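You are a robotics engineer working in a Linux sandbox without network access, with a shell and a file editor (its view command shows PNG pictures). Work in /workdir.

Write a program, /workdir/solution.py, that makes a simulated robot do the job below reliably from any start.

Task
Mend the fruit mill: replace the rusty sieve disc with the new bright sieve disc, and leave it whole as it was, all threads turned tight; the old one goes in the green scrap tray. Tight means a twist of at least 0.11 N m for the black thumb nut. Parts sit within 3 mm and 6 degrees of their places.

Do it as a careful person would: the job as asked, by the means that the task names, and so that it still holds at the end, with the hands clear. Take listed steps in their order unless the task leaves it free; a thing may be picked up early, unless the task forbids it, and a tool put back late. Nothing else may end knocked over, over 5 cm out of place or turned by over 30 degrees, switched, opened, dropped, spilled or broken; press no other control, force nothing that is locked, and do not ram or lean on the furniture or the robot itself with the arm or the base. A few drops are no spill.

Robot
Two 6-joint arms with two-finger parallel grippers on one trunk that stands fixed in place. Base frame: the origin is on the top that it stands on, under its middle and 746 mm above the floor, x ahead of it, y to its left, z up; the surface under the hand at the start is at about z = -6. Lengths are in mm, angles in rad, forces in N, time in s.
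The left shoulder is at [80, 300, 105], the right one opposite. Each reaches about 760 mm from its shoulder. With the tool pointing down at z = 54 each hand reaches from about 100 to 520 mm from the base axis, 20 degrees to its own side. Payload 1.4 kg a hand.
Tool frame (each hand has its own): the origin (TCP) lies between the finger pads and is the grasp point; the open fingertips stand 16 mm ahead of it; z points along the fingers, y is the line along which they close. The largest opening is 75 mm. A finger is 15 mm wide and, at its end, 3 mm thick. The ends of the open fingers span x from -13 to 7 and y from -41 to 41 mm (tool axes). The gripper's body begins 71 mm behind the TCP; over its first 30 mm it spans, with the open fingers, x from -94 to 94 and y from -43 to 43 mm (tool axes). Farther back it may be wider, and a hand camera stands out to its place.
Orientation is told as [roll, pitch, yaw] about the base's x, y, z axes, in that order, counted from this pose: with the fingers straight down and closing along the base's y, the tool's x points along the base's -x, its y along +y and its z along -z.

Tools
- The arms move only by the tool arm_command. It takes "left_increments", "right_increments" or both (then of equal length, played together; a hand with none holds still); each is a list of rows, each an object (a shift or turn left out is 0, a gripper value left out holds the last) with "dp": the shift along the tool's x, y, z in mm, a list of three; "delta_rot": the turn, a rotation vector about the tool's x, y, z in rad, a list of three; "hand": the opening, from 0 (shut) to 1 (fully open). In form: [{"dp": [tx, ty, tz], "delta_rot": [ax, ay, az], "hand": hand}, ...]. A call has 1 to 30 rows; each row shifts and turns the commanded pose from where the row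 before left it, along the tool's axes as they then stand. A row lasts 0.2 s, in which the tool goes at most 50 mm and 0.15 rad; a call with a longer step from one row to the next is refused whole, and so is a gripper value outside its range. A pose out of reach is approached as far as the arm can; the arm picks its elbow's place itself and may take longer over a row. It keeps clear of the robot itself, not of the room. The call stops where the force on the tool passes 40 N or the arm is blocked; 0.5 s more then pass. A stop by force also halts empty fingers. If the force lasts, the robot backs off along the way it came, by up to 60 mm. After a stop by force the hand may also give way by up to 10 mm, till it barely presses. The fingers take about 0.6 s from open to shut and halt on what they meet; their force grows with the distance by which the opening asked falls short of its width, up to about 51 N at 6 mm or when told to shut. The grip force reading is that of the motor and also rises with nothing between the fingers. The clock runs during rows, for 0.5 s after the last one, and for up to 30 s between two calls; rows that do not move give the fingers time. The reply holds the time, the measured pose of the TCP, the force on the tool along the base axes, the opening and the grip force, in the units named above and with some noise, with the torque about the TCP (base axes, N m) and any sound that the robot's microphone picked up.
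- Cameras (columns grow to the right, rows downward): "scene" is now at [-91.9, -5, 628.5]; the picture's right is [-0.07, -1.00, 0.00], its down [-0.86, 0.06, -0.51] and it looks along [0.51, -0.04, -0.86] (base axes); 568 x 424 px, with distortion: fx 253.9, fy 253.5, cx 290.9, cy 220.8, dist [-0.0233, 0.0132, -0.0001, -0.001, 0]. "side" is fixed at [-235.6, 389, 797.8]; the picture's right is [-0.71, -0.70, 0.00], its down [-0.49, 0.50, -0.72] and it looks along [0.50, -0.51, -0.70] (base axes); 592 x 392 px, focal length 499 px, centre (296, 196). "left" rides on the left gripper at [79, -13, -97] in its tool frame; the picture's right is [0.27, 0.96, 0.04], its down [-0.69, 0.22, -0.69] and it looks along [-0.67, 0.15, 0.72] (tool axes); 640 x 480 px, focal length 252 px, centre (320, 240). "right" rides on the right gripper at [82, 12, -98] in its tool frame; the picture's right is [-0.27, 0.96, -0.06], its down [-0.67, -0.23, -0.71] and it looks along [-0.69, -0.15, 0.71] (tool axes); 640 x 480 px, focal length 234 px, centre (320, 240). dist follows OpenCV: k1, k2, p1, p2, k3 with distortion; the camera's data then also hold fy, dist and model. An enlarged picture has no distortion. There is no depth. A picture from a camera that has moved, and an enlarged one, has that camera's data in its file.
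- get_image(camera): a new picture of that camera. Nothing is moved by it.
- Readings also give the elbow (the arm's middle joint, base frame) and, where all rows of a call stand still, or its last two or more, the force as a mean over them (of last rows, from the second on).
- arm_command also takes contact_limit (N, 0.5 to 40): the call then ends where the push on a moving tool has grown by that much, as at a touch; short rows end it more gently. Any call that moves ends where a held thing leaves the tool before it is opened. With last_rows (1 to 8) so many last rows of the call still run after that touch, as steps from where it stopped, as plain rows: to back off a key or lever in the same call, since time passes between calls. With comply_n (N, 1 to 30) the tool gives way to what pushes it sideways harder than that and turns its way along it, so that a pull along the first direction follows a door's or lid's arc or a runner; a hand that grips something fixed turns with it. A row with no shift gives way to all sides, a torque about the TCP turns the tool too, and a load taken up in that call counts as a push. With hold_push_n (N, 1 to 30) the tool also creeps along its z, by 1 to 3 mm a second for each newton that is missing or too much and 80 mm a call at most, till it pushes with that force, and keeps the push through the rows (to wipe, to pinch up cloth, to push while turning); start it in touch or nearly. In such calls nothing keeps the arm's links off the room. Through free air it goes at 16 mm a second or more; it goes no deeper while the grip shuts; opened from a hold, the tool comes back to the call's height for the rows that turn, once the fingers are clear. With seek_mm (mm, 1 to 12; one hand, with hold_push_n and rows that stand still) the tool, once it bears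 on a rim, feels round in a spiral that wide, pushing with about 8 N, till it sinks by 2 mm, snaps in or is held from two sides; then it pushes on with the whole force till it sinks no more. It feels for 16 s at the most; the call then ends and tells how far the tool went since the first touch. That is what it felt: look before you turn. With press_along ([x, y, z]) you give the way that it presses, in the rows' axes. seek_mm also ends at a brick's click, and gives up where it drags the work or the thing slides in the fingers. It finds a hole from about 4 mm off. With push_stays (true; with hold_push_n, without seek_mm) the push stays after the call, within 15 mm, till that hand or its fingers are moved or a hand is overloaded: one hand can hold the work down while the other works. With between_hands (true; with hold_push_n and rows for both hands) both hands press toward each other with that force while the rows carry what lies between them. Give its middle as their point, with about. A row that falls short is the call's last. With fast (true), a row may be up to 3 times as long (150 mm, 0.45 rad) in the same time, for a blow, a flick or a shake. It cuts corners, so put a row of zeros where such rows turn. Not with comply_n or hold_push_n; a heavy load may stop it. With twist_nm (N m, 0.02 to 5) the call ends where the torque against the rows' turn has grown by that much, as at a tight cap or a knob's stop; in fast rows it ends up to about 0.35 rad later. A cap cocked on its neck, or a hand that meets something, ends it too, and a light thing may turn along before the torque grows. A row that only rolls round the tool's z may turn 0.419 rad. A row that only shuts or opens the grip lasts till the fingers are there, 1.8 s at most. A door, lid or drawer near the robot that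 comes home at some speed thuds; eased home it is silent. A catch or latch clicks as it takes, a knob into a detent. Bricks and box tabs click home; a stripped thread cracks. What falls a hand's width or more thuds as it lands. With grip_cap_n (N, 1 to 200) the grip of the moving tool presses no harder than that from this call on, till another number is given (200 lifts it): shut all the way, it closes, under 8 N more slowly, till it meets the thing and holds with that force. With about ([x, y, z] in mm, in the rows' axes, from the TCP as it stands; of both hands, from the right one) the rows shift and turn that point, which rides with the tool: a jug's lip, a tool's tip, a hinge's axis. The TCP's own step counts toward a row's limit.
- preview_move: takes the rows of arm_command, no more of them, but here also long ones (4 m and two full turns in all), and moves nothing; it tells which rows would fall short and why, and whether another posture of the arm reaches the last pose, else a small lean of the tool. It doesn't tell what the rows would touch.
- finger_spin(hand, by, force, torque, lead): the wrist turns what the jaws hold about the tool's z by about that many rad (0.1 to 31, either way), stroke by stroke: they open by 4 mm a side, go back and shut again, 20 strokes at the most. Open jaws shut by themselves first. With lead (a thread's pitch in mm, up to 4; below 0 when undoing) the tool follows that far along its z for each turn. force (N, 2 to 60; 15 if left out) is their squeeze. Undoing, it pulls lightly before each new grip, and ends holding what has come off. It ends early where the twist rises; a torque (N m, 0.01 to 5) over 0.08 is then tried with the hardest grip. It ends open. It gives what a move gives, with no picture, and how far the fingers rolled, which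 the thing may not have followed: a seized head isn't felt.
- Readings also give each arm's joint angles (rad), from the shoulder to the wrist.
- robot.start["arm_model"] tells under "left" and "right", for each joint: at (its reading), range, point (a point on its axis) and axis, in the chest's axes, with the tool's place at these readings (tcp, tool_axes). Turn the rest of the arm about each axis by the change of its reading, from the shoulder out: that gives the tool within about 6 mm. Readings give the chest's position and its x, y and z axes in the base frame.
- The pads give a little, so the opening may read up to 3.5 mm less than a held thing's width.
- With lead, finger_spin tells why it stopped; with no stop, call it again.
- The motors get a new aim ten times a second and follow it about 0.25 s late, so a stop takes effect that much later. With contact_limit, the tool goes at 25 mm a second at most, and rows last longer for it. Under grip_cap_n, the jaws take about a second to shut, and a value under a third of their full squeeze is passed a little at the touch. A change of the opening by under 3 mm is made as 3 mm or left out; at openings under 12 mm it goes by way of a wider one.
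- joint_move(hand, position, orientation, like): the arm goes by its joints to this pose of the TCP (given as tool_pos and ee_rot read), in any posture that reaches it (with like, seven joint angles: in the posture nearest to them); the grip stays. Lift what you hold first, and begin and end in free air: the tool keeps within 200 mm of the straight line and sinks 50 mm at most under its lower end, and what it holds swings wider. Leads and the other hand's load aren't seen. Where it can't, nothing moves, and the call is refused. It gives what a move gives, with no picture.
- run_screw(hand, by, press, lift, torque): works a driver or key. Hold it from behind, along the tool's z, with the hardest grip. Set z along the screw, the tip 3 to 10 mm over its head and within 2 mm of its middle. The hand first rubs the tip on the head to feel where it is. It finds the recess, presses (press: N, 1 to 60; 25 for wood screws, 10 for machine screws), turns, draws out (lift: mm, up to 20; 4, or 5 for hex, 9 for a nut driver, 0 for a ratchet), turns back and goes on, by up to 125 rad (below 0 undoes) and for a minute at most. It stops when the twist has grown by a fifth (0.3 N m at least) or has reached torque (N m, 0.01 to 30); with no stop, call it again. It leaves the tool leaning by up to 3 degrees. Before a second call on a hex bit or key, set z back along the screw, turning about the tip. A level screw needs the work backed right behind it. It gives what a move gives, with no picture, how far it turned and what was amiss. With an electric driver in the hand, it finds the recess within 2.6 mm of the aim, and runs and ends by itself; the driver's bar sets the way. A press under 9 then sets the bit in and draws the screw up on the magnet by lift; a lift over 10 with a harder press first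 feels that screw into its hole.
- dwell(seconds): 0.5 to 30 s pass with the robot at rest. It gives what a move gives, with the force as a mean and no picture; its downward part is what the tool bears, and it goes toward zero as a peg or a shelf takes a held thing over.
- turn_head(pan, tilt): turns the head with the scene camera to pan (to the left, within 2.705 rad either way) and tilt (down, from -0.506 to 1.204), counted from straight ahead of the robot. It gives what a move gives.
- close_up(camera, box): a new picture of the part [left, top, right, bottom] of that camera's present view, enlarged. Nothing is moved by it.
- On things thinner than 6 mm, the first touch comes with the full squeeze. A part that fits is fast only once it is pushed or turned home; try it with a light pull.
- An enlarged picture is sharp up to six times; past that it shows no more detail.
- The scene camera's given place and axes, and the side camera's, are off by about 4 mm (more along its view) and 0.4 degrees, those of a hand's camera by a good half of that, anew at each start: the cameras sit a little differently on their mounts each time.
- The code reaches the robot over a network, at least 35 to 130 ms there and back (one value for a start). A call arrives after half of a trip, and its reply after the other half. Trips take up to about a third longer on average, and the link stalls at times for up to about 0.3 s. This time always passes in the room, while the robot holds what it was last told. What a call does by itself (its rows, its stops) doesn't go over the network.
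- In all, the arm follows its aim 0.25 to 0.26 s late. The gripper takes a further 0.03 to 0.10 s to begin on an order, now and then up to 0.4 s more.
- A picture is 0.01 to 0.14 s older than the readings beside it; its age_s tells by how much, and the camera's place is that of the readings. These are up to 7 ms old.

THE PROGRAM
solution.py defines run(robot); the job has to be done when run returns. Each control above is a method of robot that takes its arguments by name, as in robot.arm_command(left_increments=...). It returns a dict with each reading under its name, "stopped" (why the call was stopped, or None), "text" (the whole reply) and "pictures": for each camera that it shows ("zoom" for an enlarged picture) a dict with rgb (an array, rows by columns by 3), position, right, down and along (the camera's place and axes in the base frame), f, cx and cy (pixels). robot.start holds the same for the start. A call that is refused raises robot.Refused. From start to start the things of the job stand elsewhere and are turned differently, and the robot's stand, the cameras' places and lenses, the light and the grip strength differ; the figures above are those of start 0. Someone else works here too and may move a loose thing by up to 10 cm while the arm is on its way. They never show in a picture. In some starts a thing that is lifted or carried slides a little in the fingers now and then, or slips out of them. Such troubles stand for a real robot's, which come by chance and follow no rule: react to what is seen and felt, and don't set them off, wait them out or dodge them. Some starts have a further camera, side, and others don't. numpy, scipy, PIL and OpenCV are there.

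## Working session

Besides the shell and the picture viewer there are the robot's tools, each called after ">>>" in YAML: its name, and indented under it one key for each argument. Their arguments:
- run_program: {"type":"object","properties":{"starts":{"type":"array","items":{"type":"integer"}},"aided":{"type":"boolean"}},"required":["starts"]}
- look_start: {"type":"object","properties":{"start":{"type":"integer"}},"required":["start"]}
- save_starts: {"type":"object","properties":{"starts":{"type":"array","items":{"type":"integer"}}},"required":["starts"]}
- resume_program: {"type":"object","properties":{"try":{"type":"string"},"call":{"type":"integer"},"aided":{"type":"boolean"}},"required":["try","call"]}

Start 0 reads:
time: 0.0
left_tool_pos: [397.4, 294.0, 114.0]
left_ee_rot: [-0.012, 0.014, 0.004]
left_wrist_force: [-0.7, 0.4, -0.5]
left_ft_torque: [0.0, 0.02, 0.02]
left_gripper_width: 74.9
left_grip_force: 0.1
left_joint angles: [0.01, 0.44, 0.0, 1.332, 1.382, 1.559, 0.012]
left_elbow: [192.1, 299.0, 343.9]
right_tool_pos: [398.5, -294.4, 121.1]
right_ee_rot: [0.011, 0.019, -0.007]
right_wrist_force: [0.0, 0.7, -0.4]
right_ft_torque: [0.0, -0.04, -0.02]
right_gripper_width: 74.9
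right_grip_force: 0.0
right_joint angles: [0.009, 0.452, 0.0, 1.286, 1.422, 1.56, 0.016]
right_elbow: [195.1, -299.1, 342.0]
chest position: [0.2, 0.0, 105.0]
chest axes: [[1.0, 0.0, 0.0], [0.0, 1.0, 0.0], [0.0, 0.0, 1.0]]
head pan, tilt: [-0.073, 1.033]
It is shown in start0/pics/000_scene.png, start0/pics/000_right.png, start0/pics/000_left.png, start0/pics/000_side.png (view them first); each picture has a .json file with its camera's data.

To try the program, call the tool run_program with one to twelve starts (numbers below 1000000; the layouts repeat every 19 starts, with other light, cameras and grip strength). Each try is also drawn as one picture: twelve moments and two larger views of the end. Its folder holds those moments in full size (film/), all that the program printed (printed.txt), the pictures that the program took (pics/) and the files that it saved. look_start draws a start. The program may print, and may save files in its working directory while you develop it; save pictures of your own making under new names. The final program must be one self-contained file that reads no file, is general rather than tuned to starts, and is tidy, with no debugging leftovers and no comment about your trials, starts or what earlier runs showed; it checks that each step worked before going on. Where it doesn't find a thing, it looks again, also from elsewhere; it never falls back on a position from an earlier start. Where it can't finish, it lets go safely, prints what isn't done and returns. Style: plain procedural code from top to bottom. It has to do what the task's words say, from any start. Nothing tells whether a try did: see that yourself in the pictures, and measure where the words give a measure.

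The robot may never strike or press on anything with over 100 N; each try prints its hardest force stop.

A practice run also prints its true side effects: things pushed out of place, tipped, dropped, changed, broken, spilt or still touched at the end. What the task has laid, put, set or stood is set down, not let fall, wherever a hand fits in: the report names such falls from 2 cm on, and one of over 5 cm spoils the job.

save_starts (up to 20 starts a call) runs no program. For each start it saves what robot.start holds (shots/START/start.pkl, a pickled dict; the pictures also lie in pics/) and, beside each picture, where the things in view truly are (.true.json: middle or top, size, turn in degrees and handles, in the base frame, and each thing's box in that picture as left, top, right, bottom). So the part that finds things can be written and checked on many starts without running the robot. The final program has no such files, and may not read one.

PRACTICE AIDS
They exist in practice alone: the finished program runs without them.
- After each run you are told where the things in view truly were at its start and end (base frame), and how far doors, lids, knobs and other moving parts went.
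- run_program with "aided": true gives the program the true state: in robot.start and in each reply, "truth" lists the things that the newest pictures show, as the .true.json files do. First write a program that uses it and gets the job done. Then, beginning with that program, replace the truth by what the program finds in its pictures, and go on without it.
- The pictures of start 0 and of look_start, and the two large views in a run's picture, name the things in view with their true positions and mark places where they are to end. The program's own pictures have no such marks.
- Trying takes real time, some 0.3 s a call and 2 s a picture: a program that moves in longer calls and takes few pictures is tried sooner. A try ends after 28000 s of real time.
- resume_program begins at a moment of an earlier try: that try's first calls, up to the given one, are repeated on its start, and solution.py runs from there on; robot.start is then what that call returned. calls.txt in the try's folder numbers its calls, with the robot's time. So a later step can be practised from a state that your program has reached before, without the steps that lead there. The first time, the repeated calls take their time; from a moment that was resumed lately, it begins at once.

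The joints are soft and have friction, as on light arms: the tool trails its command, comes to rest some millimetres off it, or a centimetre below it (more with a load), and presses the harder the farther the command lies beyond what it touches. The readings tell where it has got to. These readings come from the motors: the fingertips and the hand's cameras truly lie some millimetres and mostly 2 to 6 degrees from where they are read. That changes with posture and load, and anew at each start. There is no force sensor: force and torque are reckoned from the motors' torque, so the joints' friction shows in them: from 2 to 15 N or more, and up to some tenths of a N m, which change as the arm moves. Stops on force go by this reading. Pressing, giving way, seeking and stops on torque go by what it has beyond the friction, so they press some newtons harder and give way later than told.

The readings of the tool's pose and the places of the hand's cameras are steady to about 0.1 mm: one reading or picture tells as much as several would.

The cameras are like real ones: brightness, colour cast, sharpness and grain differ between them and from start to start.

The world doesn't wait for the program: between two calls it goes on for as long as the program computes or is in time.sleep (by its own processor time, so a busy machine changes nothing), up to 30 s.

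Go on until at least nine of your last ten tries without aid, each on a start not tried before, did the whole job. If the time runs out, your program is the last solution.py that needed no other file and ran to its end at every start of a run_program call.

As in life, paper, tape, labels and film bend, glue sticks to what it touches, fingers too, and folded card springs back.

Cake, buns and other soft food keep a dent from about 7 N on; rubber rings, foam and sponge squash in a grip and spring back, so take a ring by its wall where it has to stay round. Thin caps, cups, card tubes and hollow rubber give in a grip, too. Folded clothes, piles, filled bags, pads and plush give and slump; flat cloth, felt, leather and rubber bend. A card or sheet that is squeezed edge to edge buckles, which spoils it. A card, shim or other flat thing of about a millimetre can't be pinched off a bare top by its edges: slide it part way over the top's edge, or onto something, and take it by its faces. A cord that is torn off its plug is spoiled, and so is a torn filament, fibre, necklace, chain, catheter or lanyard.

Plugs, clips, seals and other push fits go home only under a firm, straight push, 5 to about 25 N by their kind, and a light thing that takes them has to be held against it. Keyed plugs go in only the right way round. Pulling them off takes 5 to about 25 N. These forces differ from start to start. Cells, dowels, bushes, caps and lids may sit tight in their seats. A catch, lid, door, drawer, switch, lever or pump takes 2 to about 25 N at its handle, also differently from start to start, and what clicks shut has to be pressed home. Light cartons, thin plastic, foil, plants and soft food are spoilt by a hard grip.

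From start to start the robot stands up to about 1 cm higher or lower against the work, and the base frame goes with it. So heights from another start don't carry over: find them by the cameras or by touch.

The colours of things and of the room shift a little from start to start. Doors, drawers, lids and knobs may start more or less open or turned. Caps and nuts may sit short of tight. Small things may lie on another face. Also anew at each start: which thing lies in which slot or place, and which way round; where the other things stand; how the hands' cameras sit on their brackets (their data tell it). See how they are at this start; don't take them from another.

```bash
cd /workdir; ls -laR . | head -50; for f in start0/pics/*.json; do echo $f; cat $f; echo; done; python3 -c "import cv2, scipy, numpy; print(cv2.__version__, scipy.__version__, numpy.__version__)"; nproc; free -g
```

```text
.:
total 16
drwxr-xr-x  4 agent agent 4096 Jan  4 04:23 .
drwxr-xr-x 22 root  root  4096 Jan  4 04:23 ..
drwxr-xr-x  2 agent agent 4096 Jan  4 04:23 pics
drwxr-xr-x  3 agent agent 4096 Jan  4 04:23 start0

./pics:
total 8
drwxr-xr-x 2 agent agent 4096 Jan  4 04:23 .
drwxr-xr-x 4 agent agent 4096 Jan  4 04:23 ..

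./start0:
total 12
drwxr-xr-x 3 agent agent 4096 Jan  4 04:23 .
drwxr-xr-x 4 agent agent 4096 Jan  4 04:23 ..
drwxr-xr-x 2 agent agent 4096 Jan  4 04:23 pics

./start0/pics:
total 1560
drwxr-xr-x 2 agent agent   4096 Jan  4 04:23 .
drwxr-xr-x 3 agent agent   4096 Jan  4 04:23 ..
-rw-r--r-- 1 agent agent    193 Jan  1  1970 000_left.json
-rw-r--r-- 1 agent agent 401156 Jan  1  1970 000_left.png
-rw-r--r-- 1 agent agent    196 Jan  1  1970 000_right.json
-rw-r--r-- 1 agent agent 401988 Jan  1  1970 000_right.png
-rw-r--r-- 1 agent agent    274 Jan  1  1970 000_scene.json
-rw-r--r-- 1 agent agent 379173 Jan  1  1970 000_scene.png
-rw-r--r-- 1 agent agent    196 Jan  1  1970 000_side.json
-rw-r--r-- 1 agent agent 382192 Jan  1  1970 000_side.png
start0/pics/000_left.json
{"position": [319.2, 282.3, 212.9], "right": [-0.2708, 0.9613, -0.0508], "down": [0.698, 0.2324, 0.6775], "along": [0.663, 0.148, -0.7338], "f": 252.0, "cx": 320.0, "cy": 240.0, "age_s": 0.038}
start0/pics/000_right.json
{"position": [319.9, -282.2, 221.3], "right": [0.2759, 0.959, 0.0651], "down": [0.6824, -0.2431, 0.6893], "along": [0.6769, -0.1458, -0.7215], "f": 233.5, "cx": 320.0, "cy": 240.0, "age_s": 0.026}
start0/pics/000_scene.json
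{"position": [-91.9, -5.0, 628.5], "right": [-0.0726, -0.9974, 0.0], "down": [-0.8563, 0.0624, -0.5127], "along": [0.5113, -0.0372, -0.8586], "f": 253.9, "cx": 290.9, "cy": 220.8, "fy": 253.5, "dist": [-0.0233, 0.0132, -0.0001, -0.001, 0], "model": "radial", "age_s": 0.019}
start0/pics/000_side.json
{"position": [-235.6, 389.0, 797.8], "right": [-0.7139, -0.7003, 0.0], "down": [-0.4874, 0.4968, -0.7181], "along": [0.5029, -0.5126, -0.696], "f": 499.0, "cx": 296.0, "cy": 196.0, "age_s": 0.107}
4.12.0 1.16.1 2.3.5
2
               total        used        free      shared  buff/cache   available
Mem:               3           0           3           0           0           3
Swap:              0           0           0
```

View /workdir/start0/pics/000_scene.png

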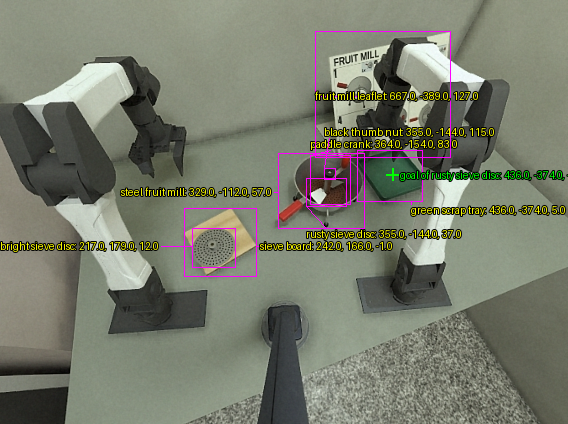

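View /workdir/start0/pics/000_right.png

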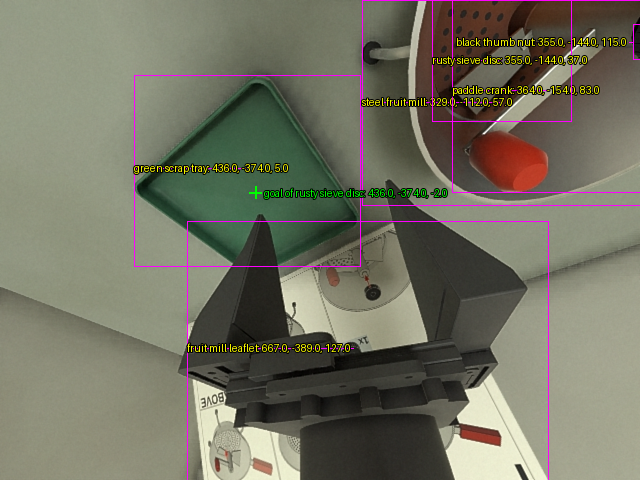

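View /workdir/start0/pics/000_left.png

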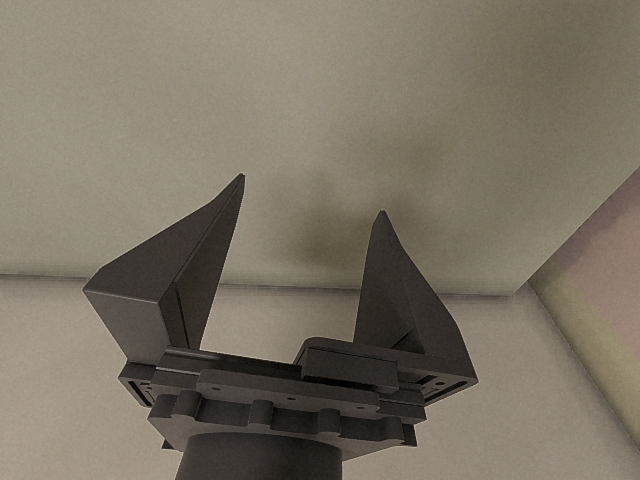

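View /workdir/start0/pics/000_side.png

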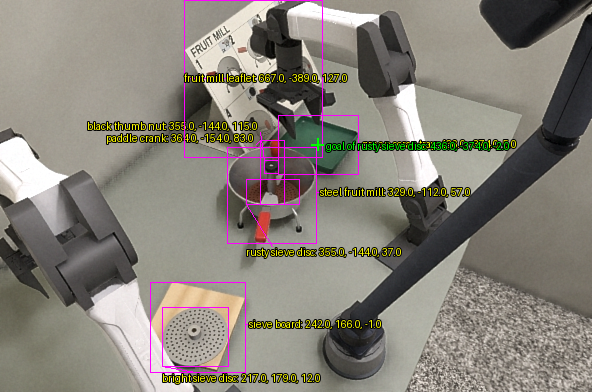

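>>> save_starts:
  starts: [0,1,2,3,4,5,6,7,8,9,10,11,12,13,14,15,16,17,18]

```text
shots/0: start.pkl, pics/000_scene.true.json, pics/000_right.true.json, pics/000_left.true.json, pics/000_side.true.json
shots/1: start.pkl, pics/000_scene.true.json, pics/000_right.true.json, pics/000_left.true.json, pics/000_side.true.json
shots/2: start.pkl, pics/000_scene.true.json, pics/000_right.true.json, pics/000_left.true.json, pics/000_side.true.json
shots/3: start.pkl, pics/000_scene.true.json, pics/000_right.true.json, pics/000_left.true.json, pics/000_side.true.json
shots/4: start.pkl, pics/000_scene.true.json, pics/000_right.true.json, pics/000_left.true.json, pics/000_side.true.json
shots/5: start.pkl, pics/000_scene.true.json, pics/000_right.true.json, pics/000_left.true.json, pics/000_side.true.json
shots/6: start.pkl, pics/000_scene.true.json, pics/000_right.true.json, pics/000_left.true.json, pics/000_side.true.json
shots/7: start.pkl, pics/000_scene.true.json, pics/000_right.true.json, pics/000_left.true.json, pics/000_side.true.json
shots/8: start.pkl, pics/000_scene.true.json, pics/000_right.true.json, pics/000_left.true.json, pics/000_side.true.json
shots/9: start.pkl, pics/000_scene.true.json, pics/000_right.true.json, pics/000_left.true.json, pics/000_side.true.json
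shots/10: start.pkl, pics/000_scene.true.json, pics/000_right.true.json, pics/000_left.true.json, pics/000_side.true.json
shots/11: start.pkl, pics/000_scene.true.json, pics/000_right.true.json, pics/000_left.true.json, pics/000_side.true.json
shots/12: start.pkl, pics/000_scene.true.json, pics/000_right.true.json, pics/000_left.true.json, pics/000_side.true.json
shots/13: start.pkl, pics/000_scene.true.json, pics/000_right.true.json, pics/000_left.true.json, pics/000_side.true.json
shots/14: start.pkl, pics/000_scene.true.json, pics/000_right.true.json, pics/000_left.true.json, pics/000_side.true.json
shots/15: start.pkl, pics/000_scene.true.json, pics/000_right.true.json, pics/000_left.true.json, pics/000_side.true.json
shots/16: start.pkl, pics/000_scene.true.json, pics/000_right.true.json, pics/000_left.true.json, pics/000_side.true.json
shots/17: start.pkl, pics/000_scene.true.json, pics/000_right.true.json, pics/000_left.true.json, pics/000_side.true.json
shots/18: start.pkl, pics/000_scene.true.json, pics/000_right.true.json, pics/000_left.true.json, pics/000_side.true.json
```

```bash
cd /workdir; ls shots/0 shots/0/pics; cat shots/0/pics/000_scene.true.json; echo; python3 -c "
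import pickle
d=pickle.load(open('shots/0/start.pkl','rb'))
for k,v in d.items():
    if k=='pictures':
        for c,p in v.items(): print(c,{a:(b.shape if hasattr(b,'shape') and b.ndim==3 else b) for a,b in p.items()})
    else: print(k,':',v)
"
```

```text
shots/0:
pics
start.pkl

shots/0/pics:
000_left.json
000_left.png
000_left.true.json
000_right.json
000_right.png
000_right.true.json
000_scene.json
000_scene.png
000_scene.true.json
000_side.json
000_side.png
000_side.true.json
{"time_s": 0.0, "things": [{"name": "steel fruit mill", "centre": [329.0, -112.0, 57.0], "size": [276.0, 192.0, 126.0], "yaw": -51.0, "tilt": 0, "foot_top_z": [-6.0, 120.0], "box": [278, 153, 364, 228]}, {"name": "bright sieve disc", "centre": [217.0, 179.0, 12.0], "size": [116.0, 116.0, 18.0], "yaw": 43.0, "tilt": 0, "foot_top_z": [3.0, 21.0], "box": [192, 228, 235, 267]}, {"name": "paddle crank", "centre": [364.0, -154.0, 83.0], "size": [129.0, 40.0, 97.0], "yaw": -51.0, "tilt": 1, "foot_top_z": [33.0, 132.0], "box": [310, 155, 350, 204]}, {"name": "black thumb nut", "centre": [355.0, -144.0, 115.0], "size": [28.0, 28.0, 14.0], "yaw": -51.0, "tilt": 0, "foot_top_z": [108.0, 122.0], "box": [324, 168, 335, 179]}, {"name": "rusty sieve disc", "centre": [355.0, -144.0, 37.0], "size": [116.0, 116.0, 18.0], "yaw": -51.0, "tilt": 0, "foot_top_z": [28.0, 46.0], "box": [306, 178, 346, 206]}, {"name": "scrap", "top": [436.0, -374.0, -2.0], "size": [164.0, 164.0], "yaw": -74.0}, {"name": "green scrap tray", "centre": [436.0, -374.0, 5.0], "size": [170.0, 170.0, 22.0], "yaw": -74.0, "tilt": 0, "foot_top_z": [-6.0, 16.0], "box": [357, 150, 422, 201]}, {"name": "sieve board", "centre": [242.0, 166.0, -1.0], "size": [150.0, 150.0, 9.0], "yaw": -60.0, "tilt": 0, "foot_top_z": [-6.0, 3.0], "box": [184, 208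, 256, 276]}, {"name": "fruit mill leaflet", "centre": [667.0, -389.0, 127.0], "size": [420.0, 193.0, 265.0], "yaw": -73.0, "tilt": 0, "foot_top_z": [-6.0, 260.0], "box": [315, 31, 450, 157]}]}
stopped : None
text : time: 0.0
left_tool_pos: [397.4, 294.0, 114.0]
left_ee_rot: [-0.012, 0.014, 0.004]
left_wrist_force: [-0.7, 0.4, -0.5]
left_ft_torque: [0.0, 0.02, 0.02]
left_gripper_width: 74.9
left_grip_force: 0.1
left_joint angles: [0.01, 0.44, 0.0, 1.332, 1.382, 1.559, 0.012]
left_elbow: [192.1, 299.0, 343.9]
right_tool_pos: [398.5, -294.4, 121.1]
right_ee_rot: [0.011, 0.019, -0.007]
right_wrist_force: [0.0, 0.7, -0.4]
right_ft_torque: [0.0, -0.04, -0.02]
right_gripper_width: 74.9
right_grip_force: 0.0
right_joint angles: [0.009, 0.452, 0.0, 1.286, 1.422, 1.56, 0.016]
right_elbow: [195.1, -299.1, 342.0]
chest position: [0.2, 0.0, 105.0]
chest axes: [[1.0, 0.0, 0.0], [0.0, 1.0, 0.0], [0.0, 0.0, 1.0]]
head pan, tilt: [-0.073, 1.033]
time : 0.0
left_tool_pos : [397.4, 294.0, 114.0]
left_ee_rot : [-0.012, 0.014, 0.004]
left_wrist_force : [-0.7, 0.4, -0.5]
left_ft_torque : [0.0, 0.02, 0.02]
left_gripper_width : 74.9
left_grip_force : 0.1
left_joint angles : [0.01, 0.44, 0.0, 1.332, 1.382, 1.559, 0.012]
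left_elbow : [192.1, 299.0, 343.9]
right_tool_pos : [398.5, -294.4, 121.1]
right_ee_rot : [0.011, 0.019, -0.007]
right_wrist_force : [0.0, 0.7, -0.4]
right_ft_torque : [0.0, -0.04, -0.02]
right_gripper_width : 74.9
right_grip_force : 0.0
right_joint angles : [0.009, 0.452, 0.0, 1.286, 1.422, 1.56, 0.016]
right_elbow : [195.1, -299.1, 342.0]
chest position : [0.2, 0.0, 105.0]
chest axes : [[1.0, 0.0, 0.0], [0.0, 1.0, 0.0], [0.0, 0.0, 1.0]]
head pan, tilt : [-0.073, 1.033]
scene {'position': array([-91.9,  -5. , 628.5]), 'right': array([-0.0726, -0.9974,  0.    ]), 'down': array([-0.8563,  0.0624, -0.5127]), 'along': array([ 0.5113, -0.0372, -0.8586]), 'f': 253.9, 'cx': 290.9, 'cy': 220.8, 'fy': 253.5, 'dist': array([-0.0233,  0.0132, -0.0001, -0.001 ,  0.    ]), 'model': 'radial', 'age_s': 0.019, 'rgb': (424, 568, 3)}
right {'position': array([ 319.9, -282.2,  221.3]), 'right': array([0.2759, 0.959 , 0.0651]), 'down': array([ 0.6824, -0.2431,  0.6893]), 'along': array([ 0.6769, -0.1458, -0.7215]), 'f': 233.5, 'cx': 320.0, 'cy': 240.0, 'age_s': 0.026, 'rgb': (480, 640, 3)}
left {'position': array([319.2, 282.3, 212.9]), 'right': array([-0.2708,  0.9613, -0.0508]), 'down': array([0.698 , 0.2324, 0.6775]), 'along': array([ 0.663 ,  0.148 , -0.7338]), 'f': 252.0, 'cx': 320.0, 'cy': 240.0, 'age_s': 0.038, 'rgb': (480, 640, 3)}
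side {'position': array([-235.6,  389. ,  797.8]), 'right': array([-0.7139, -0.7003,  0.    ]), 'down': array([-0.4874,  0.4968, -0.7181]), 'along': array([ 0.5029, -0.5126, -0.696 ]), 'f': 499.0, 'cx': 296.0, 'cy': 196.0, 'age_s': 0.107, 'rgb': (392, 592, 3)}
arm_model : {'left': {'at': [0.00995, 0.44, 0.0, 1.33204, 1.38248, 1.5584, 0.01257], 'range': [[-2.58309, 3.01942], [-1.53589, 2.05949], [0.0, 0.0], [0.03491, 3.05433], [-1.53589, 1.53589], [0.03491, 3.10669], [-2.05949, 2.05949]], 'point': [[60.0, 300.0, -40.9], [80.0, 299.8, 0.0], [80.0, 299.8, 0.0], [192.5, 298.7, 238.9], [444.5, 296.2, 248.7], [483.0, 295.8, 174.2], [443.1, 295.8, 139.4]], 'axis': [[0.0, 0.0, -1.0], [0.0099, 1.0, 0.0], [0.0, 0.0, 0.0], [0.0099, 1.0, 0.0], [0.0099, 1.0, 0.0], [0.9999, -0.0099, -0.013], [0.0131, 0.0122, 0.9998]], 'slides': [False, False, False, False, False, False, False], 'tcp': [397.4, 294.1, 9.0], 'tool_axes': [[-0.9999, -0.0027, 0.0131], [-0.0028, 0.9999, -0.0122], [-0.0131, -0.0122, -0.9998]]}, 'right': {'at': [0.0089, 0.45256, 0.0, 1.28578, 1.42192, 1.55963, 0.01518], 'range': [[-2.58309, 3.01942], [-1.53589, 2.05949], [0.0, 0.0], [0.03491, 3.05433], [-1.53589, 1.53589], [0.03491, 3.10669], [-2.05949, 2.05949]], 'point': [[60.0, -300.0, -40.9], [80.0, -299.8, 0.0], [80.0, -299.8, 0.0], [195.5, -298.8, 237.4], [447.0, -296.5, 255.7], [485.1, -296.2, 181.0], [445.0, -296.2, 146.4]], 'axis': [[0.0, 0.0, 1.0], [-0.009, 1.0, 0.0], [0.0, 0.0, 0.0], [-0.009, 1.0, 0.0], [-0.009, 1.0, 0.0], [-0.9998, -0.009, 0.0188], [-0.0189, 0.011, -0.9998]], 'slides': [False, False, False, False, False, False, False], 'tcp': [398.5, -294.4, 16.3], 'tool_axes': [[-0.9998, 0.0062, 0.019], [0.0064, 0.9999, 0.0109], [-0.0189, 0.011, -0.9998]]}}
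```

```bash
cd /workdir; mkdir -p dev; cat > dev/mont.py <<'E'
import pickle,numpy as np,cv2,sys,json
ims=[]
for s in range(19):
    d=pickle.load(open(f'shots/{s}/start.pkl','rb'))
    im=d['pictures']['scene']['rgb'][:,:,::-1].copy()
    print(s,list(d['pictures']),im.shape,d['head pan, tilt'] if 'head pan, tilt' in d else None, d['pictures']['scene']['position'])
    im=cv2.resize(im,(568,424))
    cv2.putText(im,str(s),(5,25),0,0.9,(0,0,255),2)
    ims.append(im)
ims.append(np.zeros_like(im))
for k,(a,b) in enumerate([(0,9),(9,18)]):
    g=ims[a:b]
    cv2.imwrite(f'dev/m{k}.png',np.vstack([np.hstack(g[i:i+3]) for i in range(0,9,3)]))
E
python3 dev/mont.py
```

```text
0 ['scene', 'right', 'left', 'side'] (424, 568, 3) [-0.073, 1.033] [-91.9  -5.  628.5]
1 ['scene', 'right', 'left', 'side'] (424, 568, 3) None [ -94.4 -139.  1106.4]
2 ['scene', 'right', 'left', 'side'] (424, 568, 3) None [-164.6 -322.5 1380.7]
3 ['scene', 'right', 'left', 'side'] (424, 568, 3) None [ 100.1  -18.2 1142.4]
4 ['scene', 'right', 'left', 'side'] (424, 568, 3) None [ 188.  -111.2 1107.1]
5 ['scene', 'right', 'left', 'side'] (424, 568, 3) None [  59.7  -52.  1128.5]
6 ['scene', 'right', 'left', 'side'] (424, 568, 3) None [ -52.7  381.9 1391.6]
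7 ['scene', 'right', 'left', 'side'] (424, 568, 3) None [-105.2 -282.2 1409.9]
8 ['scene', 'right', 'left', 'side'] (424, 568, 3) None [  26.5 -222.5 1110.7]
9 ['scene', 'right', 'left', 'side'] (424, 568, 3) None [-134.   117.2 1072.8]
10 ['scene', 'right', 'left', 'side'] (424, 568, 3) None [  90.5 -314.4 1077.3]
11 ['scene', 'right', 'left', 'side'] (424, 568, 3) None [ 301.3  134.5 1171.7]
12 ['scene', 'right', 'left', 'side'] (424, 568, 3) None [-143.6 -290.6 1426.5]
13 ['scene', 'right', 'left', 'side'] (424, 568, 3) None [  51.6  447.1 1397.9]
14 ['scene', 'right', 'left', 'side'] (424, 568, 3) None [ 300.2   22.5 1164.8]
15 ['scene', 'right', 'left', 'side'] (424, 568, 3) None [ 111.6 -386.1 1084.4]
16 ['scene', 'right', 'left', 'side'] (424, 568, 3) None [ 314.9  -34.  1141. ]
17 ['scene', 'right', 'left', 'side'] (424, 568, 3) None [  19.8  -95.7 1098.4]
18 ['scene', 'right', 'left', 'side'] (424, 568, 3) None [ 349.1 -141.2 1123.7]
```

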